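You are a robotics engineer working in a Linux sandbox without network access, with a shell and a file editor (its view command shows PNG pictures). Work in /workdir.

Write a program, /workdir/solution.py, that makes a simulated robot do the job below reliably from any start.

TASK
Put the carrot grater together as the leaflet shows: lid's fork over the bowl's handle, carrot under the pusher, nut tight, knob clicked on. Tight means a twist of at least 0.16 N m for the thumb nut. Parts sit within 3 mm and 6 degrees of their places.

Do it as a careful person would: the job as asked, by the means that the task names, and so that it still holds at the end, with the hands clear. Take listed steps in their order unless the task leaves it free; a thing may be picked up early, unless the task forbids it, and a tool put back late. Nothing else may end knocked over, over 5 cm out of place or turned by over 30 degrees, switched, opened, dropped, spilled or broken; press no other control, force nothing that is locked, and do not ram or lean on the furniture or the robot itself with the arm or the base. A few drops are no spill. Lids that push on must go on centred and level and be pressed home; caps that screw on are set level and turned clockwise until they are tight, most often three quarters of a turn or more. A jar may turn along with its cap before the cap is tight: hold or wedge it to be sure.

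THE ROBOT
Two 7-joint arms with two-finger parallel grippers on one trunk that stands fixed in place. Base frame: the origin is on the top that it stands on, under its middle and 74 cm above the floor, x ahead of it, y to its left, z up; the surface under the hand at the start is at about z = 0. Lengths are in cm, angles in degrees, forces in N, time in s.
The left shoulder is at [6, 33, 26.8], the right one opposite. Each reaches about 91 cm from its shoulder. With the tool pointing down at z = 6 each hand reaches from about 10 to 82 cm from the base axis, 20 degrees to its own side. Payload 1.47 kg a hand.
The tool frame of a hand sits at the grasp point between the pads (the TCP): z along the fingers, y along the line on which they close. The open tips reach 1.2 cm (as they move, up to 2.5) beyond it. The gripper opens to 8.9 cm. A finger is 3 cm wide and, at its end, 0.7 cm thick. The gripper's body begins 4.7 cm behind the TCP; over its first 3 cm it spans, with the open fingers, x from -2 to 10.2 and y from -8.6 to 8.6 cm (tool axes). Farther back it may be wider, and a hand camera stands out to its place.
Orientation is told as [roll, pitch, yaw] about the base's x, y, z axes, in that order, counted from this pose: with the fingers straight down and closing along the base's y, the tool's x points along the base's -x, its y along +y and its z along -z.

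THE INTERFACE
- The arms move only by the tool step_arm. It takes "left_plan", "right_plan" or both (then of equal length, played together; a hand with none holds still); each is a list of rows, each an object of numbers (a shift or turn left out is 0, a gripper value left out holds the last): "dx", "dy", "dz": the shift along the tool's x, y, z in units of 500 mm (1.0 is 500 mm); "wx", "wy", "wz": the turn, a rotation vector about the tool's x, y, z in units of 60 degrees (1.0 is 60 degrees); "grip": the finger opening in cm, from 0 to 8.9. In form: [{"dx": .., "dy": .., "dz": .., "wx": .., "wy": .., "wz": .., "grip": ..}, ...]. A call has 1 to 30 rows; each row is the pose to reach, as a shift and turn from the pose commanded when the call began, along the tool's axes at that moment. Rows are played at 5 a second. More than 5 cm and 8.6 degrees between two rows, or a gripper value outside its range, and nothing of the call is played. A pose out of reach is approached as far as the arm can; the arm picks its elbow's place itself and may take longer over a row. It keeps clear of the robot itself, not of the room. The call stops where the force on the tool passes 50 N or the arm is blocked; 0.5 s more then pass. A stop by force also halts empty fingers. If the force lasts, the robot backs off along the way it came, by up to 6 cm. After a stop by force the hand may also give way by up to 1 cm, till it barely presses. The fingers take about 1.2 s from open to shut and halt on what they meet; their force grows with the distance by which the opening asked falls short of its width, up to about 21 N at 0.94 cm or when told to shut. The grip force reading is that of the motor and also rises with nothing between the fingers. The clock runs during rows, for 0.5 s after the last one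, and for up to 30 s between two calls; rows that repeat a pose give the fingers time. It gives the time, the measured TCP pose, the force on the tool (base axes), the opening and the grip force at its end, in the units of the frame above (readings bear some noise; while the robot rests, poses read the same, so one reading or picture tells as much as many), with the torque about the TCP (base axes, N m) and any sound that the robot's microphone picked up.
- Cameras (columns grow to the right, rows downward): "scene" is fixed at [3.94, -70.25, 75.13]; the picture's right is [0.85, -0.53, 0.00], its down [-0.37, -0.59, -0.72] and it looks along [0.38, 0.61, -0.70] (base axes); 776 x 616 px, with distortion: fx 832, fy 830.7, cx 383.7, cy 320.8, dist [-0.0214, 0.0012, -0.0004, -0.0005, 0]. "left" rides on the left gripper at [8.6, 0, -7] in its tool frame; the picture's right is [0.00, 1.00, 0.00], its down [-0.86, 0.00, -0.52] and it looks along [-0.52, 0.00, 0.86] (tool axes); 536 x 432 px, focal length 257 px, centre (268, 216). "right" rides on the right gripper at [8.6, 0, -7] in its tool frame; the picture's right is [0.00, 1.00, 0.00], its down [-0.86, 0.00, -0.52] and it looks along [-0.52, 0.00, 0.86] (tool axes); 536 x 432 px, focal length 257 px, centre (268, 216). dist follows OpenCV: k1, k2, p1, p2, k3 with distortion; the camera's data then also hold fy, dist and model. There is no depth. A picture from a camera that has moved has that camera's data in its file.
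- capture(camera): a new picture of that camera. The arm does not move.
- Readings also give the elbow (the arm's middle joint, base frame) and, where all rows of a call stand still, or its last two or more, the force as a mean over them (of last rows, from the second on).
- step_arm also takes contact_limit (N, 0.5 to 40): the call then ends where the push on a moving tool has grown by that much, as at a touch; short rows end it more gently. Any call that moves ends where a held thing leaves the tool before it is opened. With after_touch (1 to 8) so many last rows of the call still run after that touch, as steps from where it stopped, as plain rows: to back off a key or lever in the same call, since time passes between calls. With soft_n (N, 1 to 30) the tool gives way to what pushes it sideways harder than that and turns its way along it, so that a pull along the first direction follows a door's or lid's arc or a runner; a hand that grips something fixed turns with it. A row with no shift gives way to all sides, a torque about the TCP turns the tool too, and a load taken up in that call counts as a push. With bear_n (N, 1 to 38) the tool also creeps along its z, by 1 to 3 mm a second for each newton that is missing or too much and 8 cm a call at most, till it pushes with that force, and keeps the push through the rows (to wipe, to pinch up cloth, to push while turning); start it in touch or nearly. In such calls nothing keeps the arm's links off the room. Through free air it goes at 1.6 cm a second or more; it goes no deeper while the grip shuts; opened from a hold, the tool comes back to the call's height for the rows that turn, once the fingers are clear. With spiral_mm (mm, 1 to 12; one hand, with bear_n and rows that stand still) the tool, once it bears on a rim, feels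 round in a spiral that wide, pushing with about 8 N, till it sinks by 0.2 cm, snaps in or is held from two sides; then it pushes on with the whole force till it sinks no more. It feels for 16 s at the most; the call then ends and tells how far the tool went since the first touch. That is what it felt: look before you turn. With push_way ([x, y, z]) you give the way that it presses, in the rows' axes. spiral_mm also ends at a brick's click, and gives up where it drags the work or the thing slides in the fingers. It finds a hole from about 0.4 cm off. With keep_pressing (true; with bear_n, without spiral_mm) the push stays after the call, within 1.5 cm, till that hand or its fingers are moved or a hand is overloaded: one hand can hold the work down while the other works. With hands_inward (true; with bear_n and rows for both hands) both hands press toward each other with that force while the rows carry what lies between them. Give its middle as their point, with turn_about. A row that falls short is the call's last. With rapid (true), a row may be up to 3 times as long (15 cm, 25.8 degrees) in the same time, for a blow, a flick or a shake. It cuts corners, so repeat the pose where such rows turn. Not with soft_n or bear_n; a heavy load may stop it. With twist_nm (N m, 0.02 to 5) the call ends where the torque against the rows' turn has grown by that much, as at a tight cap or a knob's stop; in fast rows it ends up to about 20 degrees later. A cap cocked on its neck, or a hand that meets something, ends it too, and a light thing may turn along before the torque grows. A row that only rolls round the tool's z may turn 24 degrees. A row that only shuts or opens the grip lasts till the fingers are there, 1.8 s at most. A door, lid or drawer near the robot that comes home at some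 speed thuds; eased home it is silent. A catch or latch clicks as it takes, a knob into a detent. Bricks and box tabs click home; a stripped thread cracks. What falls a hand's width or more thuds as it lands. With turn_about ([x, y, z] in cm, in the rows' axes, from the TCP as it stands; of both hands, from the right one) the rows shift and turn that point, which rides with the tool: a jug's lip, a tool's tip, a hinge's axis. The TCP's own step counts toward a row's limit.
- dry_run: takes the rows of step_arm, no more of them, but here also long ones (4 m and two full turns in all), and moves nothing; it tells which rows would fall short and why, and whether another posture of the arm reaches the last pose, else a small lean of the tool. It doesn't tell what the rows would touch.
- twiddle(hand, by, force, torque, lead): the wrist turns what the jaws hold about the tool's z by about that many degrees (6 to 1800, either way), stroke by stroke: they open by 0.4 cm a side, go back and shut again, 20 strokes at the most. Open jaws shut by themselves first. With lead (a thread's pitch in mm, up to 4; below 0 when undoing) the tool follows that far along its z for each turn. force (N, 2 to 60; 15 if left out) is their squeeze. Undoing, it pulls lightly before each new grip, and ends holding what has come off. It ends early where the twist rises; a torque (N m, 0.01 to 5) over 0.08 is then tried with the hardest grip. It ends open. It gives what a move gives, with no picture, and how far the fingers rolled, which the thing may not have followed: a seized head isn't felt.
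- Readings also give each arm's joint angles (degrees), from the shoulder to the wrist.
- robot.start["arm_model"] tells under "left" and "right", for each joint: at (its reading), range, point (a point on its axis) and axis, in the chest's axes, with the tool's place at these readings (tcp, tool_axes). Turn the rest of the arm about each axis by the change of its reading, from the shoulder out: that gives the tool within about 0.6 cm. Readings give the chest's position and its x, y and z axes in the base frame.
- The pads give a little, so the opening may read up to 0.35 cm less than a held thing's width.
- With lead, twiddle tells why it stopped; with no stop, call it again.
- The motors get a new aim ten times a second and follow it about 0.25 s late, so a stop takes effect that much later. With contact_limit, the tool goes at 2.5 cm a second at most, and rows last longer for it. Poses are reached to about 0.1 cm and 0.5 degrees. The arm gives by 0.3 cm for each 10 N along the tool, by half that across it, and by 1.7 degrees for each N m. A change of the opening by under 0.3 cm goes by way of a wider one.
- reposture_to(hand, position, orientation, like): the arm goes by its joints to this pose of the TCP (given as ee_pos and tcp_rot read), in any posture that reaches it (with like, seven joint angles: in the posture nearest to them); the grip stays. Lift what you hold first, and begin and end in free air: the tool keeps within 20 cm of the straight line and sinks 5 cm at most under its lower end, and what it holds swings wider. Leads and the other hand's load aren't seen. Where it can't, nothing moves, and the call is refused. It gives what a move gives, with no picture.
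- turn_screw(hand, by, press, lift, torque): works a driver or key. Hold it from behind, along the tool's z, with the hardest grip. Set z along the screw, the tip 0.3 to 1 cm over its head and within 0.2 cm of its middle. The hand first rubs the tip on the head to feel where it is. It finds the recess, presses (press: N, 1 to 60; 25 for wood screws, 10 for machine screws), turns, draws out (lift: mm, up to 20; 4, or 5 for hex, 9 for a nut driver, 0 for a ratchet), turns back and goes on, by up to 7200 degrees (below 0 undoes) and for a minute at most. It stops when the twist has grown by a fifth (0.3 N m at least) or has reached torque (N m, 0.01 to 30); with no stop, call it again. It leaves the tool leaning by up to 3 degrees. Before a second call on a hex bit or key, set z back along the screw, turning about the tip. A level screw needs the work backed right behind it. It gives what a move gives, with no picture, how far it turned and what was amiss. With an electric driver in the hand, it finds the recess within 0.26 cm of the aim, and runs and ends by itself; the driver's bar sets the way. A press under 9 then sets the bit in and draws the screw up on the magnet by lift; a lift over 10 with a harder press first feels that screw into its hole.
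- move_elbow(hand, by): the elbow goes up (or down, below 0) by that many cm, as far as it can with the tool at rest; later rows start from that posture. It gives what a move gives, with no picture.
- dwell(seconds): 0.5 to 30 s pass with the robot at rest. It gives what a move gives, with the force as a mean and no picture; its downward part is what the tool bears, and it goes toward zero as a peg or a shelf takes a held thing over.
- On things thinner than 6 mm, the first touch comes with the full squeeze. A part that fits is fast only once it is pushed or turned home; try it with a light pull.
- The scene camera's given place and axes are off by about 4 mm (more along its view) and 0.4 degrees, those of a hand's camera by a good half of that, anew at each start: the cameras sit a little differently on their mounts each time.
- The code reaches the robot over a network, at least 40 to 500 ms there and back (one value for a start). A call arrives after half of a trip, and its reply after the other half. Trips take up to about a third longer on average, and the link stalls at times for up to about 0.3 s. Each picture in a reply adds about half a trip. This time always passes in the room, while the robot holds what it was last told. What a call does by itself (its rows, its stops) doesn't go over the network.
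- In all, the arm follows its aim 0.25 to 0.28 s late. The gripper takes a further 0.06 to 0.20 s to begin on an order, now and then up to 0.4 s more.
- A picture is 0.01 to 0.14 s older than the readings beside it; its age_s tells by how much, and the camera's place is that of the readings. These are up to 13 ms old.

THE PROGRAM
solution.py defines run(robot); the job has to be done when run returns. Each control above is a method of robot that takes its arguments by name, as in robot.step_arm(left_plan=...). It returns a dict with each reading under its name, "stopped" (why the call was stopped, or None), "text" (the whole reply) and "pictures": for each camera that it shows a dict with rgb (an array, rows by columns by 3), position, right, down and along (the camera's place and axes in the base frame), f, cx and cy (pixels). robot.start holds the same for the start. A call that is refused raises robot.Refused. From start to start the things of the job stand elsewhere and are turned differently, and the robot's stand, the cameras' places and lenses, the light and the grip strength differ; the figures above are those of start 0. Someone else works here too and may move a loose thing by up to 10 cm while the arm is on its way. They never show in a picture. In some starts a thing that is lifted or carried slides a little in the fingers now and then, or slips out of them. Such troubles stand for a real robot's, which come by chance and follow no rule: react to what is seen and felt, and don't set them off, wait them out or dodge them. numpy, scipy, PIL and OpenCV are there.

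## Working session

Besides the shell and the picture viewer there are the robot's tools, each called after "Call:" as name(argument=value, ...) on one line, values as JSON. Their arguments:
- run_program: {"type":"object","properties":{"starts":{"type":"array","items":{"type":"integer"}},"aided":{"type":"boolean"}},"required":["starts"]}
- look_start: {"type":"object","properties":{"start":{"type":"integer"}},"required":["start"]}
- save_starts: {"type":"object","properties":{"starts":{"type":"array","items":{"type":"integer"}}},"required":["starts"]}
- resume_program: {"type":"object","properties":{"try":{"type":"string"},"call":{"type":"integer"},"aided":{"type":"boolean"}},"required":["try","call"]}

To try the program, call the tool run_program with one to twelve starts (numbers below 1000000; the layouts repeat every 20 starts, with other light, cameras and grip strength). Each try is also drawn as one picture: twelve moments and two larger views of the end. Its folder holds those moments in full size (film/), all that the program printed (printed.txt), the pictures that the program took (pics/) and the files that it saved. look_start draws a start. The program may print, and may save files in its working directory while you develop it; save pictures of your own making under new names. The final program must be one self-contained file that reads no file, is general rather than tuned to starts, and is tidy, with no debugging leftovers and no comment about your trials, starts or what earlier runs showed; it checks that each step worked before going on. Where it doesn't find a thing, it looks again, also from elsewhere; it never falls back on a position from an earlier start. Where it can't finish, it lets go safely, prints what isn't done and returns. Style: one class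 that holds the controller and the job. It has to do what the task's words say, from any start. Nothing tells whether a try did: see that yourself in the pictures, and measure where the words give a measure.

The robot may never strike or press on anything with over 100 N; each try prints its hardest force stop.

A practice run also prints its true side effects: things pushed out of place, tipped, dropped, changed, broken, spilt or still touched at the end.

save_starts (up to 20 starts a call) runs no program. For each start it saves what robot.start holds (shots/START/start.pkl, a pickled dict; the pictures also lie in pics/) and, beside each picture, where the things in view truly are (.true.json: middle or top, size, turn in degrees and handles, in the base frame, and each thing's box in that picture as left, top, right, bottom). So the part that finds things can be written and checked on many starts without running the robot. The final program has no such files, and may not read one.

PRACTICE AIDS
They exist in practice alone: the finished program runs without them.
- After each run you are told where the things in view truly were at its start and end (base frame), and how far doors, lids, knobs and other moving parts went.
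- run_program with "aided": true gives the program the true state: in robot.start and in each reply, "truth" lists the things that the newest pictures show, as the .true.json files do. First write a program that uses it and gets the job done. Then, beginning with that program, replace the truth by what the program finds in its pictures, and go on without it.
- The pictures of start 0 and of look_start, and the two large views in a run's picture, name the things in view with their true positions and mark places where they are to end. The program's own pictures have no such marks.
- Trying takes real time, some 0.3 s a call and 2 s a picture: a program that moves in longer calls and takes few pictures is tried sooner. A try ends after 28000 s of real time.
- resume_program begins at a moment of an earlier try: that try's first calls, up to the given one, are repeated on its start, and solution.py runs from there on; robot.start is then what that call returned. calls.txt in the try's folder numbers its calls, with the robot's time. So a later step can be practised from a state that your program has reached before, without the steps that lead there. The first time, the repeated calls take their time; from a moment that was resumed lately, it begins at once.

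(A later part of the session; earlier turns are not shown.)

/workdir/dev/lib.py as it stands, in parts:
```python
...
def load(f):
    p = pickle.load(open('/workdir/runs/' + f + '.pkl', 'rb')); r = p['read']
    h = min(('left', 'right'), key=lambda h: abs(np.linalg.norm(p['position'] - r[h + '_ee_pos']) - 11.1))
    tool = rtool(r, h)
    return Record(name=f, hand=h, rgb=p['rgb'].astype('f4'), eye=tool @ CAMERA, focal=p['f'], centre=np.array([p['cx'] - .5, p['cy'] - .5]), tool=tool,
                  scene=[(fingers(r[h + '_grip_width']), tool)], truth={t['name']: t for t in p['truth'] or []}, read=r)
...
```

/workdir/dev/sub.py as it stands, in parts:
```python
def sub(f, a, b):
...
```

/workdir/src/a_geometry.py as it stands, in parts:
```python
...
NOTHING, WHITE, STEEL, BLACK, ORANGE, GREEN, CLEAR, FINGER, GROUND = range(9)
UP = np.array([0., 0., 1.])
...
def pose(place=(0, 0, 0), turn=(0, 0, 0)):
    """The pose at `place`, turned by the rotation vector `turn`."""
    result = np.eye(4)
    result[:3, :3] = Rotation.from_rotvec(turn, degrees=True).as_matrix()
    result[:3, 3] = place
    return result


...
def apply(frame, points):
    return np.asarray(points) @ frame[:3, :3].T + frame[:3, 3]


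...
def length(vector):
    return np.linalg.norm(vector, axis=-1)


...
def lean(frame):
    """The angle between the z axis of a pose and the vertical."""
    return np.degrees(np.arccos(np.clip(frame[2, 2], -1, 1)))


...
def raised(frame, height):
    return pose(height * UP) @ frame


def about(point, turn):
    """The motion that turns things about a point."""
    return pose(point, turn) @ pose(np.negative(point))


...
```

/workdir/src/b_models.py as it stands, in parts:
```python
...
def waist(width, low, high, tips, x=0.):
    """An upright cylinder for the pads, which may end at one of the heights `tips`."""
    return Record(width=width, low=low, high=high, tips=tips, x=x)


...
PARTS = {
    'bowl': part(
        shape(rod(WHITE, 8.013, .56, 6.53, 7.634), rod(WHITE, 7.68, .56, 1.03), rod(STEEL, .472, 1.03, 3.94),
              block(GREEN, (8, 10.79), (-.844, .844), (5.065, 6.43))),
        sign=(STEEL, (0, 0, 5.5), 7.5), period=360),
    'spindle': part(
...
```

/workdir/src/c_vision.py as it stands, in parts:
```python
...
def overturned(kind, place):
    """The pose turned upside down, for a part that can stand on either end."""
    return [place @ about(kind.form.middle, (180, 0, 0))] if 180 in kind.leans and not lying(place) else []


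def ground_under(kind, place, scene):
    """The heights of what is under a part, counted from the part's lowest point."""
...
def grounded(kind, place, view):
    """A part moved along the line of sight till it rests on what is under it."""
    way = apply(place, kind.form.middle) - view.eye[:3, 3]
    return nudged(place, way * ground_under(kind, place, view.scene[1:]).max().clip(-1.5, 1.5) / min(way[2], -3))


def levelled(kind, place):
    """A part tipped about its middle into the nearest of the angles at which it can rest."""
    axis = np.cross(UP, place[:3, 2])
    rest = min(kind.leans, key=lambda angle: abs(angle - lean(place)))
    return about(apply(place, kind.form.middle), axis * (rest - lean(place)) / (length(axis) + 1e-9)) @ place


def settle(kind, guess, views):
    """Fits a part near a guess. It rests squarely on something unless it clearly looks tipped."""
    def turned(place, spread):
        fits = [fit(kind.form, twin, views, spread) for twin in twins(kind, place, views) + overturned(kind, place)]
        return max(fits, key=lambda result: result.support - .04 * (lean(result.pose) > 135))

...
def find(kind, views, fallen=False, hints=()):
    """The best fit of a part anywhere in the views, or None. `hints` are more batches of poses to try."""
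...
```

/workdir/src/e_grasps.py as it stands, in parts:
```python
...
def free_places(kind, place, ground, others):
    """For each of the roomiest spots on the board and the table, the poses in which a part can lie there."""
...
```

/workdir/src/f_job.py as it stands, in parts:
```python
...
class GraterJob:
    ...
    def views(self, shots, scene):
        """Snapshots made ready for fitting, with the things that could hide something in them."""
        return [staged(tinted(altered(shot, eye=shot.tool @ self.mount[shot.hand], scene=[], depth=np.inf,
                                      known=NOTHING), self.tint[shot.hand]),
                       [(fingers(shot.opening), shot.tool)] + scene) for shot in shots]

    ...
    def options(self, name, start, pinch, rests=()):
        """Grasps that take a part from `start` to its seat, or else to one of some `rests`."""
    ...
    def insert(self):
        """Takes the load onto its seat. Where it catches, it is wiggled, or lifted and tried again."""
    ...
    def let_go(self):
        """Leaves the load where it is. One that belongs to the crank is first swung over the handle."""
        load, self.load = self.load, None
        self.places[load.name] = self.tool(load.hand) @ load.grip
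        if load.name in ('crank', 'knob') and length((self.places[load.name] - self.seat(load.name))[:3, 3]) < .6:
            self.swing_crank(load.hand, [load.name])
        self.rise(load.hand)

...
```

```bash
cd /workdir && tail -c +19001 src/f_job.py
```

```text
 rests=()):
        """Grasps that take a part from `start` to its seat, or else to one of some `rests`."""
        def reluctance(hand, tool):
            repeats = sum(old.hand == hand and apart(old.tool, tool) < 3 for old in self.spoilt)
            way = apart(raised(self.aim[hand], tool[2, 3] - self.aim[hand][2, 3]), tool)
            return way / 150 - .6 * (way < 2) + .5 * repeats

        def stops(grip, goal):
            if rests:
                return [raised(goal, height) @ inverse(grip) for height in (4, 0)]
            return self.stops(name, grip, goal)

        def fits(hand, balls, grip, goal):
            return clearance(hand, stops(grip, goal), balls, scene) > .1

        kind, scene = PARTS[name], self.scene(name)
        for grasp in grasps(kind.form, pinch, start, rests or self.goals(name), self.ground,
                            scene[len(self.ground):], reluctance, fits):
            yield altered(grasp, name=name, kind=kind, stops=stops(grasp.grip, grasp.goal), detour=bool(rests))

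    def detours(self, name):
        """Grasps that take a part to a free place, from where it is easy to put in."""
        kind, start, others = PARTS[name], self.places[name], self.scene(name)[len(self.ground):]
        rest = pose(start[:3, 3], (0, kind.leans[1], 0)) if overturned(kind, start) and lean(start) > 90 else start
        for places in islice(free_places(kind, levelled(kind, rest), self.ground, others), 3):
            onward = [(grasp.cost, place) for place in places
                      for grasp in islice(self.options(name, place, kind.pinches[0]), 1)]
            rests = [place for cost, place in onward if cost < min(cost for cost, _ in onward) + .3]
            options = [self.options(name, start, pinch, rests) for pinch in kind.pinches if rests]
            yield from islice(merge(*options, key=lambda grasp: grasp.cost), 8)

    def plan(self, name):
        """Chooses the easiest grasp that takes a part to its seat, if need be by a detour."""
        first, later = tee(islice(self.options(name, self.places[name], PARTS[name].pinches[0]), 25))
        for grasp in chain(takewhile(lambda grasp: grasp.cost < 3, first), self.detours(name), later):
            hand, stops = grasp.hand, grasp.stops
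            self.make_room(hand)
            if self.reaches(hand, self.empty_way(hand, grasp.hover, grasp.opening, 30), [grasp.tool],
                            self.loaded_way(grasp, grasp.hover, stops[0], 30), stops[-2:]):
                self.grasp = grasp
                return grasp
        self.lose(name, self.places[name])
        raise RuntimeError(f'no grasp takes the {name} to its place')

    def approach(self, name):
        """Brings the open fingers over a part, and plans the grasp anew from what the hand sees there."""
        grasp = self.plan(name)
        for _ in range(4):
            hand = grasp.hand
            self.set_grip(hand, grasp.opening)
            self.travel(hand, grasp.hover)
            self.spot(name, hand)
            grasp = self.plan(name)
            if grasp.hand == hand and apart(self.aim[hand], grasp.hover) < 3:
                self.set_grip(hand, grasp.opening)
                self.move(hand, grasp.hover, 1.5)
                return grasp
        raise RuntimeError(f'the hand did not settle over the {name}')

    def pick(self, name):
        if name not in self.places and not self.search(name):
            raise LookupError(f'the {name} is nowhere to be seen')
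        grasp = self.approach(name)
        hand, pinch = grasp.hand, grasp.pinch
        try:
            if not self.move(hand, grasp.tool, .45, contact_limit=5):
                raise RuntimeError(f'the fingers met something on the way to the {name}')
            self.confirm(name, hand)
            grip = inverse(self.tool(hand)) @ self.places[name]
            if length((pad_frame(pinch, grip) - pad_frame(pinch, grasp.grip))[:3, 3]) > .55:
                raise RuntimeError(f'the {name} is not well between the fingers')
            self.set_grip(hand, 0)
            if abs(self.opening(hand) - pinch.width) > .4:
                raise RuntimeError(f'the fingers did not close on the {name}')
        except RuntimeError:
            self.set_grip(hand, grasp.opening)
            self.move(hand, grasp.hover, 1.5)
            raise
        del self.places[name]
        back = grasp.stops[-1] if grasp.detour else grasp.tool
        self.load = altered(grasp, grip=squeezed(pinch, grip), back=back, rest=back @ grip,
                            bias=np.zeros(3), clicked=False)
        self.move(hand, grasp.hover, .6)
        self.watch_load()

    # ------------------------------------------------------------ putting a part in

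    def load_offset(self):
        """Where the load is from its seat."""
        return (self.tool(self.load.hand) @ self.load.grip - self.seat(self.load.name))[:3, 3]

    def load_goal(self, height):
        """The load's pose at a height over its seat, turned so that the hand is about as planned."""
        load = self.load
        mate = next((mate for catch, mate in load.kind.catches if catch < height + .45), None)
        turn = yaw(load.stops[0] @ load.grip)
        if load.kind.key:
            turn += wrapped(yaw(self.places[load.kind.key[0]]) - turn, load.kind.key[1])
        return pose(self.seat(load.name, height, mate)[:3, 3], (0, 0, turn))

    def lower(self, height, end, shift, turn):
        """Lowers the load from a height, a little shifted and turned, till it touches something."""
        load = self.load
        shift = load.bias + spin(yaw(self.aim[load.hand] @ attitude(0)))[:3, :2] @ shift
        tools = [nudged(self.load_goal(level), shift, turn * UP) @ inverse(load.grip)
                 for level in descent(height, end, [catch for catch, _ in load.kind.catches])]
        stops = self.stops(load.name, load.grip, self.load_goal(0))
        if clearance(load.hand, stops, hand_balls(self.opening(load.hand)), self.scene()) < -.3:
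            raise RuntimeError(f'the {load.name} has shifted too far in the fingers')
        if self.move(load.hand, tools[0], .5, contact_limit=6):
            self.play(load.hand, tools, contact_limit=4 if load.name == 'pusher' else 2.5)

    def wiggle(self):
        """Bears lightly on the spindle while the load circles and twists, so that the squares can meet."""
        hand, start = self.load.hand, self.aim[self.load.hand]
        hub, height = (start @ self.load.grip)[:3, 3], self.tool(hand)[2, 3]
        poses = [nudged(about(hub, 12 * np.sin(2 * np.pi * phase) * UP) @ start,
                        .15 * np.sqrt(abs(np.sin(np.pi * phase))) * spin(5 * 360 * phase)[:3, 0])
                 for phase in np.arange(1, 31) / 30]
        self.readings = self.robot.step_arm(**{hand + '_plan': rows(start, poses)}, bear_n=2.5,
                                            push_way=(-UP @ start[:3, :3]).tolist())
        self.aim[hand] = self.tool(hand) if self.readings['stopped'] else raised(start, self.tool(hand)[2, 3] - height)
        self.check_load()

    def ease(self):
        """Lifts the load off a catch. If it is still pushed aside then, it is off centre and gives way."""
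        load = self.load
        self.lift(load.hand, .45)
        self.readings = self.robot.dwell(seconds=1)
        self.check_load()
        push = np.multiply(self.readings[load.hand + '_wrist_force'], (1, 1, 0))
        if length(push) > 1.2:
            load.bias += .13 * push / length(push)

    def insert(self):
        """Takes the load onto its seat. Where it catches, it is wiggled, or lifted and tried again."""
        load, self.touched = self.load, True
        catches, offset = load.kind.catches, self.load_offset()
        catch, height, misses = catches[0], min(offset[2], catches[0][0] + 1.5), 0
        squared = load.kind.key == ('spindle', 90)
        if length(offset[:2]) > .6:
            height = catch[0] + 1.5
            self.travel(load.hand, self.load_goal(height) @ inverse(load.grip))
        for _ in TRIALS:
            self.watch_load(catch[1], 1.4 if misses < 5 else 1.05)
            *shift, turn = TRIALS[misses]
            turn *= 20 if squared else 1.5
            end = self.drop(load.name, load.grip)
            self.lower(height, end if end > .1 else -.25, shift, turn)
            height = self.load_offset()[2]
            if height < end + (.9 if load.name == 'knob' else .3):
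                return
            met = min(catches, key=lambda other: abs(other[0] - height))
            catch, misses = met, misses + 1 if met == catch else 1
            if squared:
                self.wiggle()
            if self.load_offset()[2] < min(height, catch[0]) - .3:
                misses = 0
            elif height > catches[0][0] - .3:
                self.lift(load.hand, 1.5)       # far enough to see the tip that it rested on
            else:
                self.ease()
            height = self.load_offset()[2]
        raise RuntimeError(f'the {load.name} did not go in')

    def press_home(self):
        """Pushes the knob down till it clicks."""
        load = self.load
        for limit in (3, 3, 2):
            if not load.clicked:
                depth = max(self.load_offset()[2], 0) + .3
                self.move(load.hand, raised(self.aim[load.hand], -depth), .06, contact_limit=limit)
        if not load.clicked and self.load_offset()[2] > .15:
            raise RuntimeError('the knob did not click on')

    def let_go(self):
        """Leaves the load where it is. One that belongs to the crank is first swung over the handle."""
        load, self.load = self.load, None
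        self.places[load.name] = self.tool(load.hand) @ load.grip
        if load.name in ('crank', 'knob') and length((self.places[load.name] - self.seat(load.name))[:3, 3]) < .6:
            self.swing_crank(load.hand, [load.name])
        self.rise(load.hand)

    def set_down(self):
        """Takes the load clear of the grater and sets it down, if it can at its place of rest."""
        load, offset = self.load, self.load_offset()
        if length(offset[:2]) < 1.5:
            self.lift(load.hand, max(load.kind.catches[0][0] + 1.5 - offset[2], 0))
        tool = load.rest @ inverse(load.grip)
        if clearance(load.hand, tool, hand_balls(load.opening), self.scene()) < 0:
            tool = load.back
        with suppress(RuntimeError):
            self.travel(load.hand, raised(tool, 4))
        if self.load:
            depth = -ground_under(load.kind, self.aim[load.hand] @ load.grip, self.ground).max()
            self.play(load.hand, [raised(self.aim[load.hand], height - depth) for height in descent(depth, -1.2, [0])],
                      contact_limit=2.5)
            self.let_go()

    def install(self, name):
        """Puts a part in its place, after setting right what an earlier attempt has left."""
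        if self.load:
            self.set_down()
        if not (self.touched and self.sits(name)):
            self.pick(name)
            if self.load.detour:
                self.set_down()
                self.pick(name)
            if self.load.detour:
                raise RuntimeError(f'the {name} is still hard to reach')
            self.insert()
            if name == 'knob':
                self.press_home()
            self.let_go()
            if not self.sits(name):
                raise RuntimeError(f'the {name} does not sit in its place')
        self.built.append(name)

    # ------------------------------------------------------------ the crank and the nut

    def crank_error(self):
        return wrapped(yaw(self.places['crank']) - yaw(self.places['bowl']))

    def swing_crank(self, hand, riders=()):
        """Takes the crank round, with the hand that is on it, till it points along the bowl's handle."""
        error = self.crank_error()
        motions = [about(self.places['crank'][:3, 3], -angle * UP)
                   for angle in np.linspace(0, error, int(abs(error) / 3) + 2)]
        self.play(hand, [motion @ self.aim[hand] for motion in motions], contact_limit=6)
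        self.shift({'spindle', 'disc', 'crank', *riders}, motions[-1])

    def cage(self, width):
        """Sets the right hand's fingers loosely about the crank's end, which is so wide, and swings it."""
        crank, opening = upright(self.places['crank']), width + 1.4
        self.make_room('right')
        self.set_grip('right', opening)
        for tilt in (60, 52, 68):
            tool = crank @ pose((5.3, 0, .5)) @ attitude(0, tilt) @ pose(-2.2 * UP)
            outside = nudged(tool, 4 * crank[:3, 0])
            if self.reaches('right', self.empty_way('right', outside, opening, 30), [tool]):
                self.travel('right', outside)
                if self.move('right', tool, .4, contact_limit=4):
                    self.set_grip('right', width + .4)
                    self.swing_crank('right', ['knob'] if 'knob' in self.built else [])
                    return
                self.move('right', outside, 1)
        raise RuntimeError('the crank could not be held')

    def uncage(self):
        self.set_grip('right', self.opening('right') + 1)
        self.move('right', nudged(self.aim['right'], 4 * self.places['crank'][:3, 0]), 1)

    def screw(self):
        """Turns the nut down with the left hand, a few lobes to a stroke, till it holds against the twist."""
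        def turned(angle):
            return nudged(start, -angle / 3000 * UP, -angle * UP)

        axis = self.seat('nut')[:3, 3]
        heading = min(yaw(self.places['bowl']) + 180, bearing(axis - BASES['left']) + 140)
        start = pose(axis + (fingertip(2.5) - .1) * UP) @ attitude(heading)
        self.set_grip('left', 4)
        self.travel('left', raised(start, 4), alone=False)
        if not self.move('left', start, .4, contact_limit=5):
            raise RuntimeError('the fingers did not get round the nut')
        idle, twists = [], []
        for _ in range(26):
            idle.append(self.readings['left_torque'][2])
            self.set_grip('left', 0)
            if abs(self.opening('left') - 2.5) > .4:
                raise RuntimeError('the fingers did not close on the nut')
            for angle in (0, 45, 90):
                self.play('left', [turned(angle + step) for step in (5, 15, 30, 45)])
                twists.append(self.readings['left_torque'][2] - np.mean(idle))
                if twists[-1] > TIGHT + .07 or sum(twist > TIGHT + .02 for twist in twists) > 3:
                    return
            self.set_grip('left', 3.6)
            self.play('left', [turned(angle) for angle in (130, *range(120, -1, -15))])
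        raise RuntimeError('the nut did not get tight')

    def tighten(self):
        """Screws the nut down while the right hand keeps the crank from turning."""
        if self.touched:
            self.look_over()
        self.touched = True
        self.cage(1.34)
        try:
            self.screw()
        finally:
            self.rise('left', 1.5)
            self.park('left')
            self.uncage()
        if self.height_over_seat('nut', self.look_over(), (0, -THREAD)) > -THREAD / 2:
            raise RuntimeError('the nut is not down on the crank')
        self.touched = False

    def point_crank(self):
        """Makes sure that the crank ends over the handle."""
        if abs(self.crank_error()) > 2:
            try:
                self.cage(2.36)
                self.uncage()
            finally:
                self.look_over()
            if abs(self.crank_error()) > 3:
                raise RuntimeError('the crank does not point along the handle')

    # ------------------------------------------------------------ the whole job

    def withdraw(self):
        if self.load:
            self.set_down()
        for hand in BASES:
            self.park(hand)

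    def persist(self, action, attempts):
        """Tries an action till it works. Tells whether it did."""
        for _ in range(attempts):
            try:
                action()
                return True
            except (RuntimeError, self.robot.Refused) as trouble:
                print(f'Trouble: {trouble}.')
                self.spoilt += [self.grasp] if self.grasp else []
            except LookupError as loss:
                print(f'Trouble: {loss}.')
                break
        return False

    def run(self):
        steps = [(f'put the {name} in', partial(self.install, name), 8) for name in STEPS]
        steps = [('find the parts', self.survey, 3), *steps[:-1], ('tighten the nut', self.tighten, 3),
                 steps[-1], ('point the crank along the handle', self.point_crank, 3)]
        while steps and self.persist(*steps[0][1:]):
            del steps[0]
        undone = [task for task, _, _ in steps] + ([] if self.persist(self.withdraw, 3) else ['take the hands away'])
        print('Not done: ' + ', '.join(undone) + '.' if undone else 'The grater is put together.')


def run(robot):
    GraterJob(robot).run()
```

```bash
cd /workdir && cat dev/build.py dev/sub.py dev/t_log.py dev/t_drop.py dev/lg; echo ------; cat dev/lib.py; echo -----; cat dev/g3.py; echo ----; cat dev/fall.py; echo ---; cat dev/g1.py
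```

```text
import sys, glob
s = ''.join(open(f).read() + '\n' for f in sorted(glob.glob('/workdir/src/[a-z]_*.py'))).rstrip('\n') + '\n'
for t in sys.argv[1:]: s += '\n\n' + open(f'/workdir/dev/{t}.py').read()
open('/workdir/solution.py', 'w').write(s)
def sub(f, a, b):
    f = '/workdir/src/' + dict(a='a_geometry', b='b_models', c='c_vision', d='d_planning', e='e_grasps', f='f_job')[f] + '.py'
    s = open(f).read()
    if isinstance(a, tuple):
        assert s.count(a[0]) == 1, (f, a[0], s.count(a[0])); i = s.index(a[0]); j = s.index(a[1], i) if a[1] else len(s); s = s[:i] + b + s[j:]
    else:
        assert s.count(a) == 1, (f, a, s.count(a)); s = s.replace(a, b)
    open(f, 'w').write(s)
import pickle, time, functools, traceback
np.set_printoptions(precision=2, suppress=True, linewidth=200)
LOG = open('log.txt', 'w', buffering=1)
NAMES = {'bowl': 'grater bowl', 'spindle': 'drive spindle', 'disc': 'grating disc', 'lid': 'grater lid', 'carrot': 'carrot piece', 'pusher': 'food pusher', 'crank': 'crank arm', 'nut': 'thumb nut', 'knob': 'crank knob'}
_job = None; _depth = 0; _n = 0; _t0 = time.time(); STATS = {}; _cur = None
def P(T): return f'{T[:3, 3]} y{yaw(T):.1f} l{lean(T):.1f}'
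def TT(T): return f'{T[:3, 3]} h{yaw(T @ attitude(0)):.0f} t{np.degrees(np.arctan2(-T[2, 0], -T[2, 2])):.0f}'
def log(*a): _print(f"{_job.readings['time']:6.1f}" + ' ' * _depth, *a, file=LOG)
_print = print
def print(*a, **k):
    _print(f"{_job.readings['time']:.0f}s", *a, **k); log('PRINT', *a)
def show(x):
    if isinstance(x, np.ndarray) and x.shape == (4, 4): return TT(x) if x[2, 2] < -.3 else P(x)
    if isinstance(x, (list, tuple)): return f'<{len(x)}>'
    if isinstance(x, Record):
        if hasattr(x, 'support'): return f'fit({P(x.pose)} s{x.support:.2f} e{x.expected:.0f}' + (f' sc{x.score:.2f})' if hasattr(x, 'score') else ')')
        if hasattr(x, 'hover'): return f'plan({x.hand} {TT(x.tool)} -> {TT(x.stops[-1])} spare {x.opening - x.pinch.width:.1f} cost {x.cost:.1f}{" DETOUR" * x.detour})'
        return 'rec'
    return f'{x:.2f}' if isinstance(x, float) else str(x)
def wrap(name, enter=False, extra=None, quiet=None):
    f = getattr(GraterJob, name, None) or globals()[name]
    @functools.wraps(f)
    def g(*a, **k):
        global _depth, _cur
        if name == 'install': _cur = a[1]
        args = ' '.join(show(x) for x in a if not isinstance(x, GraterJob))
        if enter: log('>', name, args)
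        _depth += 1
        try: r = f(*a, **k)
        finally: _depth -= 1
        if not (quiet and quiet(r, *a, **k)) and (not enter or r is not None or extra): log(name, '' if enter else args, '=', show(r), extra(r, *a, **k) if extra else '')
        return r
    if hasattr(GraterJob, name): setattr(GraterJob, name, g)
    else: globals()[name] = g
_last = []
_fit = fit
def fit(*a, **k):
    r = _fit(*a, **k); _last.append(r); del _last[:-12]; return r
_best = best
def best(fits):
    r = _best(fits); _last.append(r); return r
for n in 'survey install pick insert search tighten look_over find_grater set_down press_home cage screw let_go point_crank withdraw'.split():
    if hasattr(GraterJob, n): wrap(n, True)
for n in 'plan locate sits swing_crank'.split(): wrap(n)
wrap('settle', quiet=lambda *a: _cur is None)
for n in 'refit height_over_seat'.split(): wrap(n, extra=lambda *a: show(_last[-1]))
wrap('reaches', quiet=lambda r, *a: r, extra=lambda r, j, h, *legs: [len(l) for l in legs])
wrap('travel', extra=lambda r, j, h, *a, **k: f"J {np.round(j.readings[h + '_joint angles']).astype(int)} elbow z {j.readings[h + '_elbow'][2]}", quiet=lambda r, j, h, *a, **k: j.readings[h + '_elbow'][2] > 48)
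wrap('calibrate', extra=lambda r, j, h, s: f"{change(CAMERA, j.mount[h])} {P(j.places['bowl'])}")
wrap('set_grip', extra=lambda r, j, h, o: f"{j.opening(h)} F {j.readings[h + '_gripper_force']}", quiet=lambda r, j, h, o: o > 0)
def pe(r, j, h, poses, **k):
    R = j.readings; t = [l for l in R['text'].split('\n') if l.startswith('heard')]
    if j.load and 'contact_limit' in k and not r: STATS[j.load.name] = STATS.get(j.load.name, 0) + 1
    return f"{k or ''} at {TT(j.tool(h))} off {change(j.tool(h), poses[-1])[:3]} F {R[h + '_wrist_force']} T {R[h + '_torque']} g {j.opening(h)} {(R['stopped'] or '').replace('the force on the tool changed by as much as was asked', 'touch')[:45]} {t or ''}" + (f' H {j.load_offset()}' if j.load else '')
wrap('play', extra=pe, quiet=lambda r, j, h, poses, **k: r and k.get('contact_limit', 9) > 4 and 'heard' not in j.readings['text'] and not (j.opening(h) < 2.7 and not j.load and abs(j.readings[h + '_torque'][2]) > .06))
for n in ('wiggle', 'ease'): wrap(n, extra=lambda r, j: f"H {j.load_offset()} F {j.readings[j.load.hand + '_wrist_force']} bias {j.load.bias} {j.readings['stopped'] or ''}")
wrap('fit_held', extra=lambda r, f, p, g, v, o: f'moved {change(g, r.pose)}')
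_snap = GraterJob.snapshot
def snap(j, hand):
    global _n
    out = {}; cap = j.robot.capture
    class R:
        def __getattr__(s, k): return getattr(robot0, k)
        def capture(s, **k): out.update(cap(**k)); return out
    robot0 = j.robot; j.robot = R()
    try: shot = _snap(j, hand)
    finally: j.robot = robot0
    _n += 1
    d = dict(vars(shot), rgb=np.uint8(shot.rgb), mount=dict(j.mount), tint=dict(j.tint), places=dict(j.places), built=list(j.built), truth=out.get('truth'),
             ground=[p for _, p in j.ground], room=[p for _, p in j.room], load=j.load and (j.load.name, j.load.grip))
    pickle.dump(d, open(f's{_n:03d}.pkl', 'wb'))
    log(f'#{_n}', hand, TT(shot.tool), *[f"TRUE {t['centre']} y{t['yaw']} t{t['tilt']}" for t in out.get('truth') or [] if t['name'] == NAMES.get(_cur)])
    return shot
GraterJob.snapshot = snap
def run(robot):
    global _job
    _job = GraterJob(robot)
    try: _job.run()
    except Exception: log(traceback.format_exc()); _print(traceback.format_exc()[-600:])
    _print('touches', STATS, 'real', round(time.time() - _t0))
_insert = GraterJob.insert
_todo = None
def insert_(j):
    global _todo, _rng
    if _todo is None:
        _rng = np.random.default_rng(int(abs(j.robot.start['right_ee_pos'][0] * 100 + j.robot.start['left_ee_pos'][1] * 1e4 + j.robot.start['pictures']['scene']['position'][0] * 1e5)))
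        _todo = list(_rng.choice(STEPS, 3, replace=False))
    load = j.load
    if load.name in _todo:
        _todo.remove(load.name)
        poses = j.loaded_way(load, j.aim[load.hand], j.load_goal(load.kind.catches[0][0] + 1.5) @ inverse(load.grip), 1)
        n = min(int(_rng.uniform(2, 38)), len(poses) - 2)
        j.play(load.hand, poses[:n])
        print(f'TEST DROP {load.name} from {P(j.tool(load.hand) @ load.grip)}')
        j.set_grip(load.hand, load.pinch.width + .8)
        j.robot.dwell(seconds=1)
        j.move(load.hand, raised(j.aim[load.hand], 1), 1) if False else None
        j.set_grip(load.hand, 0)
        j.play(load.hand, poses[n:])
    _insert(j)
GraterJob.insert = insert_
#!/bin/bash
# usage: lg run from to [n]
sed -n "/$2/,/$3/p" /workdir/runs/$1/log.txt | grep -v "reaches\|> look_over\|look_over =\|> let_go" | sed -E "s/stopped in row ([0-9]+) \([a-z]+ hand\): //; s/\{'contact_limit': ([0-9.]+)\}/c\1/; s/fit_held rec rec \[[^]]*\] [hy][-0-9.]+ [tl][-0-9.]+ <1> [0-9.]+ = /held /; s/settle (rec )?(\[[^]]*\] [yh][-0-9.]+ [lt][-0-9.]+ )?/settle /; s/ T \[[^]]*\]//; s/touch; the[a-z ]*/touch /; s/ +/ /g" | cut -c1-${W:-170} | head -${4:-100}
------
from scipy.spatial import cKDTree
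import pickle, sys, glob, json, time
for f in sorted(glob.glob('/workdir/src/[a-e]_*.py')): exec(compile(open(f).read(), f, 'exec'))
np.set_printoptions(precision=3, suppress=True, linewidth=200)
sys.path.insert(0, '/workdir/dev')
from mont import mont
if 'agreement' not in dir():
    def agreement(a, b, sides): return 1
NOM = CAMERA
def rtool(r, h):
    tool = pose(r[h + '_ee_pos']); tool[:3, :3] = Rotation.from_euler('xyz', r[h + '_tcp_rot'], degrees=True).as_matrix() @ np.diag([-1., 1, -1]); return tool
def load(f):
    p = pickle.load(open('/workdir/runs/' + f + '.pkl', 'rb')); r = p['read']
    h = min(('left', 'right'), key=lambda h: abs(np.linalg.norm(p['position'] - r[h + '_ee_pos']) - 11.1))
    tool = rtool(r, h)
    return Record(name=f, hand=h, rgb=p['rgb'].astype('f4'), eye=tool @ CAMERA, focal=p['f'], centre=np.array([p['cx'] - .5, p['cy'] - .5]), tool=tool,
                  scene=[(fingers(r[h + '_grip_width']), tool)], truth={t['name']: t for t in p['truth'] or []}, read=r)
def draw(view, form, place, scale=4, pad=12, size=None):
    e = outline(view, form, place)
    if not len(e.points): return np.zeros((10, 10, 3), 'u1')
    lo = np.maximum(e.pixels.min(0) - pad, 0).astype(int); hi = (e.pixels.max(0) + pad).astype(int)
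    if size: scale = size / (hi - lo).max()
    im = cv2.resize(view.rgb[lo[1]:hi[1], lo[0]:hi[0], ::-1].clip(0, 255).astype('u1'), None, fx=scale, fy=scale, interpolation=cv2.INTER_CUBIC)
    for p in e.pixels: cv2.circle(im, tuple(np.round(((p - lo + .5) * scale - .5) * 16).astype(int)), 16, (255, 0, 255), -1, cv2.LINE_AA, 4)
    return im
RUNS = {s: ('027' if s < 3 else '028' if s < 15 else '029') + f'_start{s}' for s in range(20)}
SURVEY = 'sr0 sr1 sr2 sr3 sl0 sl1 sl2 sl3'.split(); CAL = 'cr0 cr1 cr2 cr3 cl0 cl1 cl2 cl3'.split()
NAMES = {'bowl': 'grater bowl', 'spindle': 'drive spindle', 'disc': 'grating disc', 'lid': 'grater lid', 'carrot': 'carrot piece', 'pusher': 'food pusher', 'crank': 'crank arm', 'nut': 'thumb nut', 'knob': 'crank knob', 'board': 'grater board', 'leaflet': 'leaflet'}
def truths(views):
    T = {}
    for v in views:
        for n, t in v.truth.items():
            if t['centre'][2] < 50: T[n] = t
    return {k: T[n] for k, n in NAMES.items() if n in T}
CENTRE = dict(bowl=(1.39, 0, 3.3), spindle=(0, 0, 7.7), disc=(0, 0, .75), lid=(.7, 0, 2.7), carrot=(0, 0, 1.9), pusher=(0, 0, 2.2), crank=(2.74, 0, 1.3), nut=(0, 0, .7), knob=(0, 0, 1.5))
def true_pose(name, t): return pose(t['centre'], (0, 0, t['yaw'])) @ pose(-np.array(CENTRE[name]))
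def prepared(s, names=SURVEY + CAL):
    V = [load(f'{RUNS[s]}/{n}') for n in names]
    tint = {h: table_tint([v for v in V if v.hand == h and v.name.split('/')[1][0] == 's']) for h in BASES}
    V = [tinted(v, tint[v.hand]) for v in V]
    return V
def classes(v):
    pal = np.array([(0, 0, 0), (255, 255, 255), (0, 0, 0), (255, 0, 255), (0, 100, 255), (0, 255, 0), (0, 0, 0), (0, 0, 0), (90, 90, 60)], 'f4')
    return (np.einsum('chw,ck->hwk', np.float32(v.suits), pal).clip(0, 255) * (.4 + .6 * getattr(v, 'open', np.ones(1))[..., None])).astype('u1')
def stage0(v, scene): return staged(altered(v, scene=[], depth=np.inf, known=NOTHING), v.scene + scene)

def calibrated(s):
    import os
    f = f'/tmp/cal{s}.pkl'; V = prepared(s)
    if not os.path.exists(f):
        b = upright(find(PARTS['bowl'], [stage0(v, FIXTURES + [(TOP, pose((40, 0, 2), (0, 0, -90)))]) for v in V[:4]]).pose); M = {}
        for h in ('right', 'left'):
            r = fit(PARTS['bowl'].form, b, [v for v in V if v.hand == h], (1, 1, .3, .01, .01, 5), 14, play=.3); M[h] = r.remount; b = upright(r.pose)
        pickle.dump((b, M), open(f, 'wb'))
    b, M = pickle.load(open(f, 'rb'))
    return [altered(v, eye=v.eye @ M[v.hand]) for v in V], b, M
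def room(s):
    V, b, M = calibrated(s)
    V = [stage0(v, []) for v in V]; W = best_views(LEAFLET, b @ LEAFLET_PLACE, V[:8], 3)
    lf = max((fit(LEAFLET, b @ pose((dx, 0, 0)) @ LEAFLET_PLACE, W, (1, 2, .3, .1, .5, 2), 14) for dx in range(-6, 7, 2)), key=lambda r: r.support)
    scene = FIXTURES + [(TOP, b), (BOARD, b), (PEG, b), (WALL, b), (LEAFLET_BULK, lf.pose), (PARTS['bowl'].form, b)]
    return [staged(v, scene) for v in V], b, M, scene
def err(name, p, t):
    c = apply(p, CENTRE[name]) - t['centre']; k = PARTS[name]
    yaw = wrapped(bearing(p[:2, 0]) - t['yaw'], k.period) if k.period and t['tilt'] < 20 else 0
    return length(c), yaw, lean(p) - t['tilt']

def snap(run, n, without=None):
    d = pickle.load(open(f'/workdir/runs/{run}/s{n:03d}.pkl', 'rb')); s = Record(**d); s.rgb = np.float32(s.rgb)
    s.truth = {k: t for t in d['truth'] or [] for k, m in NAMES.items() if t['name'] == m}
    scene = [(fingers(s.opening), s.tool)] + list(zip((TOP, BOARD), s.ground)) + [(PARTS[k].form, p) for k, p in s.places.items() if k != without]
    s.eye = s.tool @ s.mount[s.hand]; s.tints = s.tint; s.scene = []; s.depth = np.inf; s.known = NOTHING
    if s.hand not in s.tints: return None
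    return staged(tinted(s, s.tints[s.hand]), scene)

def raw(run, n):
    d = pickle.load(open(f'/workdir/runs/{run}/s{n:03d}.pkl', 'rb')); s = Record(**d); s.rgb = np.float32(s.rgb)
    s.truth = {k: t for t in d['truth'] or [] for k, m in NAMES.items() if t['name'] == m}
    return s
def view_of(s, tint, mount, scene):
    return staged(tinted(altered(s, eye=s.tool @ mount, scene=[], depth=np.inf, known=NOTHING), tint), [(fingers(s.opening), s.tool)] + scene)
def PP(T): return f'{T[:3, 3].round(2)} y{yaw(T):.1f} l{lean(T):.1f}'
-----
import sys; sys.path.insert(0,'/workdir/dev')
from lib import *
exec(open('/workdir/src/f_job.py').read())
def TT(T): return f'{T[:3,3].round(1)} h{yaw(T @ attitude(0)):.0f} t{np.degrees(np.arctan2(-T[2, 0],-T[2,2])):.0f}'
def job(run,n):
    s=raw(run,n); j=GraterJob.__new__(GraterJob); j.ground=list(zip((TOP,BOARD),s.ground)); j.room=list(zip([f for f,_ in FIXTURES]+[PEG,WALL,LEAFLET_BULK],s.room)); j.places=dict(s.places)
    j.aim=dict(PARKED); j.spoilt=[]; j.clues={}; j.park=lambda h:0; j.reaches=lambda h,*p:all(p); j.built=s.built
    return j
def first(run,name):
    import re
    L=open(f'/workdir/runs/{run}/log.txt').read(); return int(re.search(r'#(\d+)',L[L.index('> install '+name):]).group(1))
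def rested(j,name,turn,xy=None):
    k=PARTS[name]; p=pose(np.r_[j.places[name][:2,3] if xy is None else xy,5])@turn@pose(-k.form.middle)
    for _ in range(2): p=raised(p,ground_under(k,p,j.ground).max())
    j.places[name]=p
def chain_(j,n):
    o=f'{n} {PP(j.places[n])}:'
    for _ in range(3):
        t0=time.time()
        try: p=j.plan(n)
        except RuntimeError: o+=f' NONE ({time.time()-t0:.0f}s)'; break
        o+=f' | {p.hand[0]} w{p.pinch.width} {TT(p.tool)} > {TT(p.stops[-1])} c{p.cost:.1f} ({time.time()-t0:.0f}s)'
        if not p.detour: break
        j.places[n]=p.goal
    print(o)
if __name__=='__main__':
    for run in sys.argv[1:]:
        for name,turn in (('knob',180),('carrot',180),('pusher',180),('nut',90)):
            j=job(run,first(run,name)); rested(j,name,pose(turn=(0,turn,0))); chain_(j,name)
----
import sys,re; sys.path.insert(0,'/workdir/dev')
from lib import *
def case(run,name,ns,fallen=True,pic=None):
    k=PARTS[name]; V=[snap(run,n,name) for n in ns]; t0=time.time()
    V=[staged(v,list(zip([f for f,_ in FIXTURES]+[PEG,WALL,LEAFLET_BULK],v.room))) for v in V]
    r=find(k,V,fallen,over_rim(V[0].places['bowl']) if name=='spindle' else ()) if len(ns)>1 or name not in V[0].places else settle(k,V[0].places[name],V); t=next((v.truth[name] for v in V if name in v.truth),None)
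    print(run,name,ns,r and (apply(r.pose,CENTRE[name]).round(1),round(lean(r.pose)),round(r.support,2),round(r.score,2)),'TRUE',t and (t['centre'],t['tilt']),f'{time.time()-t0:.0f}s')
    if pic: cv2.imwrite(pic,np.hstack([cv2.resize(draw(v,k.form,r.pose,pad=25,size=400),(400,400)) for v in V]))
if __name__=='__main__':
    case(sys.argv[1],sys.argv[2],[int(a) for a in sys.argv[3:]],pic='/tmp/a.png')
---
import sys; sys.path.insert(0,'/workdir/dev')
from lib import *
exec(open('/workdir/src/f_job.py').read())
from multiprocessing import Pool
def TT(T): return f'h{yaw(T @ attitude(0)):.0f} t{np.degrees(np.arctan2(-T[2, 0],-T[2,2])):.0f}'
def one(s):
    b,M=pickle.load(open(f'/tmp/cal{s}.pkl','rb')); j=GraterJob.__new__(GraterJob)
    from layouts import L
    lf=L[s].get('leaflet'); dx=-(lf['centre'][1]-b[1,3]) if lf else 0
    j.ground=[(TOP,b),(BOARD,b)]; j.room=FIXTURES+[(PEG,b),(WALL,b),(LEAFLET_BULK,b@pose((dx,0,0))@LEAFLET_PLACE)]
    j.places=dict(pickle.load(open(f'/tmp/parts{s}.pkl','rb')),bowl=b); j.park=lambda h:0; j.reaches=lambda h,*p:all(p); o=f'{s:2d}'
    j.aim=dict(PARKED); j.spoilt=[]; j.clues={}
    for n in STEPS:
        t0=time.time()
        try:
            for _ in range(2):
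                p=j.plan(n); o+=f' |{n[:2]} {p.hand[0]} {TT(p.tool)}>{TT(p.goal@inverse(p.grip))}'+{2.2:'',2.0:'?',1.2:'!'}[round(p.opening-p.pinch.width,1)]
                if p.cost>1.8: o+=f' c{p.cost:.1f}'
                if not p.detour: break
                o+=f' VIA{p.pinch.width} {p.goal[:3,3].round(1)}'; j.places[n]=p.goal
            j.aim=dict(PARKED); j.aim[p.hand]=b@pose(22*UP)@attitude(105)
        except RuntimeError: o+=f' |{n} NONE'
        if time.time()-t0>3: o+=f' ({time.time()-t0:.0f}s)'
        j.places[n]=j.seat(n)
    return o
with Pool(2) as p:
    for o in p.imap(one,[int(a) for a in sys.argv[1:]] or range(20)): print(o)
```

```bash
cd /workdir && cp -r src /tmp/src_before && cat > /tmp/ed.py <<'EOF'
import sys; sys.path.insert(0,'/workdir/dev')
from sub import sub
sub('b', '''def part(form, sign, period, leans=(0,), pinches=(), seat=(0, 0, 0), key=None, catches=()):''',
 '''def part(form, sign, period, leans=(), pinches=(), seat=(0, 0, 0), key=None, catches=()):''')
sub('b', '''    leans: the angles at which it can rest.
''', '''    leans: the angles at which it can rest when toppled, each with the angle to set it down at on a detour.
''')
sub('b', '''    return Record(form=form, sign=sign, period=period, leans=leans, pinches=pinches, seat=pose(seat), key=key,
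                  catches=catches)''', '''    return Record(form=form, sign=sign, period=period, leans={0: 0, **dict(leans)}, pinches=pinches,
                  seat=pose(seat), key=key, catches=catches)''')
sub('b', 'leans=(0, 97.7),', 'leans={97.7: 97.7},')
sub('b', 'leans=(0, 87.6, 180),', 'leans={87.6: 87.6, 180: 87.6},')
sub('b', 'leans=(0, 82.8, 180),', 'leans={82.8: 82.8, 180: 82.8},')
sub('b', 'leans=(0, 87.5, 180),', 'leans={87.5: 87.5, 180: 87.5},')
sub('b', '''sign=(ORANGE, (0, 0, .8), 1.2), period=360,
''', '''sign=(ORANGE, (0, 0, .8), 1.2), period=360, leans={90: 35},
''')
sub('b', '''period=45, leans=(0, 90), pinches=(waist(2.48, 0, 1.4, (.25, -.5)),),
''', '''period=45, leans={90: 35, 180: 90}, pinches=(waist(2.48, 0, 1.4, (.25,)),),
''')
sub('c', ('def levelled(kind, place):', 'def settle('), '''def tilted(kind, place, angle):
    """A part tipped about its middle till it leans by an angle."""
    axis = np.cross(UP, place[:3, 2]) + (1e-6, 0, 0)
    return about(apply(place, kind.form.middle), axis / length(axis) * (angle - lean(place))) @ place


def rest_angle(kind, place):
    """The nearest of the angles at which a part can rest."""
    return min(kind.leans, key=lambda angle: abs(angle - lean(place)))


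def rested(kind, place, scene):
    """The pose that a part falls into when it is let go."""
    place = tilted(kind, place, rest_angle(kind, place))
    return raised(place, ground_under(kind, place, scene).max())


''')
sub('c', '''    result = turned(grounded(kind, levelled(kind, first), views[-1]), (.3, .3, .02, .01, .01, 8))
''', '''    level = tilted(kind, first, rest_angle(kind, first))
    result = turned(grounded(kind, level, views[-1]), (.3, .3, .02, .01, .01, 8))
''')
sub('c', '''        tilt = .01 if round(lean(guess), 1) in kind.leans else 5
''', '''        tilt = 5 if fallen else .01
''')
sub('f', '''        rest = pose(start[:3, 3], (0, kind.leans[1], 0)) if overturned(kind, start) and lean(start) > 90 else start
        for places in islice(free_places(kind, levelled(kind, rest), self.ground, others), 3):
            onward = [(grasp.cost, place) for place in places
                      for grasp in islice(self.options(name, place, kind.pinches[0]), 1)]
''', '''        rest = tilted(kind, start, kind.leans[rest_angle(kind, start)])
        for places in islice(free_places(kind, rest, self.ground, others), 3):
            onward = [(grasp.cost, place) for place in places
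                      for grasp in islice(self.options(name, rested(kind, place, self.ground), kind.pinches[0]), 1)]
''')
sub('f', '''            self.let_go()

    def install''', '''            self.let_go()
            self.places[load.name] = rested(load.kind, self.places[load.name], self.ground)

    def install''')
sub('f', '''        result = find(PARTS[name], views, fallen, hints)
        if result is None or result.score < .7:
''', '''        result = views and find(PARTS[name], views, fallen, hints)
        if not result or result.score < .7:
''')
EOF
python3 /tmp/ed.py; grep -n "levelled" -r src dev/*.py; for r in 80 85 89 95; do echo == $r; W=170 dev/lg 038_start$r "TEST DROP crank" "withdraw" 22; done
```

```text
== 80
 636.4 PRINT TEST DROP crank from [30.36 -4.89 15.87] y-24.2 l0.3
 640.5 set_grip right 0 = None 0.02 F 21.1
 648.3 PRINT Trouble: the crank slipped out of the fingers.
 648.3 > install crank
 648.3 > pick crank
 648.3 > search crank
 652.4 #64 right [41.95 2.1 23.73] h-22 t-15 TRUE [26.4, -5.8, 2.0] y-83.0 t90
 656.5 #65 right [41.17 5.4 23.74] h47 t-15 TRUE [26.4, -5.8, 2.0] y-83.0 t90
 660.6 #66 right [37.86 5.77 23.7 ] h117 t-15 TRUE [26.4, -5.8, 2.0] y-83.0 t90
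 660.6 settle <3> = fit([27.36 -2.9 2.27] y-88.2 l91.1 s0.70 e284 sc1.09) 
 660.6 settle <3> = fit([27.36 -2.91 2.27] y-88.1 l91.1 s0.70 e284 sc1.09) 
 660.6 settle <3> = fit([27.36 -2.91 2.27] y-88.1 l91.1 s0.70 e284 sc1.09) 
 660.6 locate crank <3> True = True 
 660.6 search = True 
 660.6 PRINT Trouble: no grasp takes the crank to its place.
 660.6 > install crank
 660.6 > pick crank
 660.6 > search crank
 698.8 #67 right [30.22 -3.73 23.62] h-15 t-15 TRUE [26.4, -5.8, 2.0] y-83.0 t90
 702.9 #68 right [29.17 -0.52 23.7 ] h55 t-15 TRUE [26.4, -5.8, 2.0] y-83.0 t90
 707.0 #69 right [25.74 -0.45 23.68] h125 t-15 TRUE [26.4, -5.8, 2.0] y-83.0 t90
 707.0 settle <3> = fit([26.71 -2.93 1.01] y-81.4 l0.0 s0.37 e426 sc0.64) 
== 85
 537.2 PRINT TEST DROP crank from [ 30.32 -20.61 18.16] y-71.8 l0.1
 541.2 set_grip right 0 = None 0.0 F 23.0
 547.1 PRINT Trouble: the crank slipped out of the fingers.
 547.1 > install crank
 547.1 > pick crank
 547.1 > search crank
 557.2 #61 right [ 41.23 -18.8 23.69] h-44 t-15 TRUE [24.1, -16.7, 2.0] y-34.0 t90
 561.3 #62 right [ 41.79 -15.35 23.66] h26 t-15 TRUE [24.1, -16.7, 2.0] y-34.0 t90
 565.4 #63 right [ 38.82 -13.75 23.71] h96 t-15 TRUE [24.1, -16.7, 2.0] y-34.0 t90
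 565.4 settle <3> = fit([ 23.08 -14.88 0.99] y-43.7 l0.0 s0.25 e358 sc0.51) 
 565.4 settle <3> = fit([ 22.58 -14.89 1.01] y-36.4 l0.0 s0.27 e366 sc0.51) 
 565.4 settle <3> = fit([ 22.44 -14.14 1.94] y-36.7 l89.4 s0.62 e297 sc0.98) 
 565.4 locate crank <3> True = True 
 565.4 search = True 
 565.4 PRINT Trouble: no grasp takes the crank to its place.
 565.4 > install crank
 565.4 > pick crank
 565.4 > search crank
 602.7 #64 right [ 25.21 -15.19 23.64] h-21 t-15 TRUE [24.1, -16.7, 2.0] y-34.0 t90
 607.8 travel right [ 24.39 -11.91 23.67] h49 t-15 = None J [ 67 -56 -16 161 -17 60 14] elbow z 47.39
 607.8 #65 right [ 24.39 -11.9 23.57] h49 t-15 TRUE [24.1, -16.7, 2.0] y-34.0 t90
 613.2 #66 right [ 21.05 -11.57 23.64] h119 t-15 TRUE [24.1, -16.7, 2.0] y-34.0 t90
== 89
 568.5 PRINT TEST DROP crank from [ 38.37 -44.11 7.61] y177.8 l0.1
 572.5 set_grip right 0 = None 0.03 F 21.2
 581.7 PRINT Trouble: the crank slipped out of the fingers.
 581.7 > install crank
 581.7 > pick crank
 581.7 > search crank
 591.6 #63 right [ 39.12 -20.7 23.63] h-45 t-15 TRUE [37.5, -44.1, 2.0] y-146.0 t90
 595.8 #64 right [ 39.81 -17.33 23.64] h25 t-15 TRUE [37.5, -44.1, 2.0] y-146.0 t90
 600.0 #65 right [ 36.8 -15.62 23.66] h95 t-15 TRUE [37.5, -44.1, 2.0] y-146.0 t90
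 600.0 settle <3> = fit([ 40.25 -42.79 1.01] y-137.6 l0.0 s0.27 e436 sc0.54) 
 600.0 settle <3> = fit([ 40.49 -43.68 2.22] y-150.5 l91.3 s0.73 e396 sc1.13) 
 600.0 settle <3> = fit([ 40.49 -43.68 2.23] y-150.5 l91.3 s0.73 e396 sc1.13) 
 600.0 locate crank <3> True = True 
 600.0 search = True 
 600.0 PRINT Trouble: no grasp takes the crank to its place.
 600.0 > install crank
 600.0 > pick crank
 600.0 > search crank
 639.1 #66 right [ 40.58 -46.66 23.63] h-87 t-15 TRUE [37.5, -44.1, 2.0] y-146.0 t90
 643.3 #67 right [ 43.34 -44.63 23.69] h-17 t-15 TRUE [37.5, -44.1, 2.0] y-146.0 t90
 647.5 #68 right [ 42.33 -41.29 23.67] h53 t-15 TRUE [37.5, -44.1, 2.0] y-146.0 t90
 647.5 settle <3> = fit([ 40.49 -43.66 2.15] y-151.2 l90.7 s0.67 e372 sc1.05) 
== 95
 719.1 PRINT TEST DROP crank from [ 28.32 -18.47 11.52] y-68.1 l0.7
 722.8 set_grip right 0 = None 0.01 F 22.4
 730.9 PRINT Trouble: the crank slipped out of the fingers.
 730.9 > install crank
 730.9 > pick crank
 730.9 > search crank
 736.1 #73 right [42.09 -3.28 23.69] h-27 t-15 TRUE [22.4, -19.8, 2.0] y-77.0 t90
 740.2 #74 right [41.6 0.09 23.82] h43 t-15 TRUE [22.4, -19.8, 2.0] y-77.0 t90
 744.3 #75 right [38.31 0.76 23.69] h113 t-15 TRUE [22.4, -19.8, 2.0] y-77.0 t90
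 744.3 settle <3> = fit([ 21.5 -17.03 1.89] y-78.4 l5.4 s0.44 e377 sc0.75) 
 744.3 settle <3> = fit([ 20.87 -17.55 1.19] y-76.0 l0.0 s0.37 e352 sc0.66) 
 744.3 settle <3> = fit([ 21.19 -17.06 3.36] y-90.7 l164.7 s0.58 e312 sc0.95) 
 744.3 locate crank <3> True = True 
 744.3 search = True 
 744.3 PRINT Trouble: no grasp takes the crank to its place.
 744.3 > install crank
 744.3 > pick crank
 744.3 > search crank
 782.4 travel right [ 23.9 -18.25 23.67] h-24 t-15 = None J [ 40 -58 11 160 -5 72 71] elbow z 46.64
 782.4 #76 right [ 23.94 -18.22 23.63] h-23 t-15 TRUE [22.4, -19.8, 2.0] y-77.0 t90
 787.5 travel right [ 23.23 -14.92 23.67] h46 t-15 = None J [ 53 -64 -6 165 -7 64 6] elbow z 44.7
 787.5 #77 right [ 23.34 -14.99 23.63] h46 t-15 TRUE [22.4, -19.8, 2.0] y-77.0 t90
```

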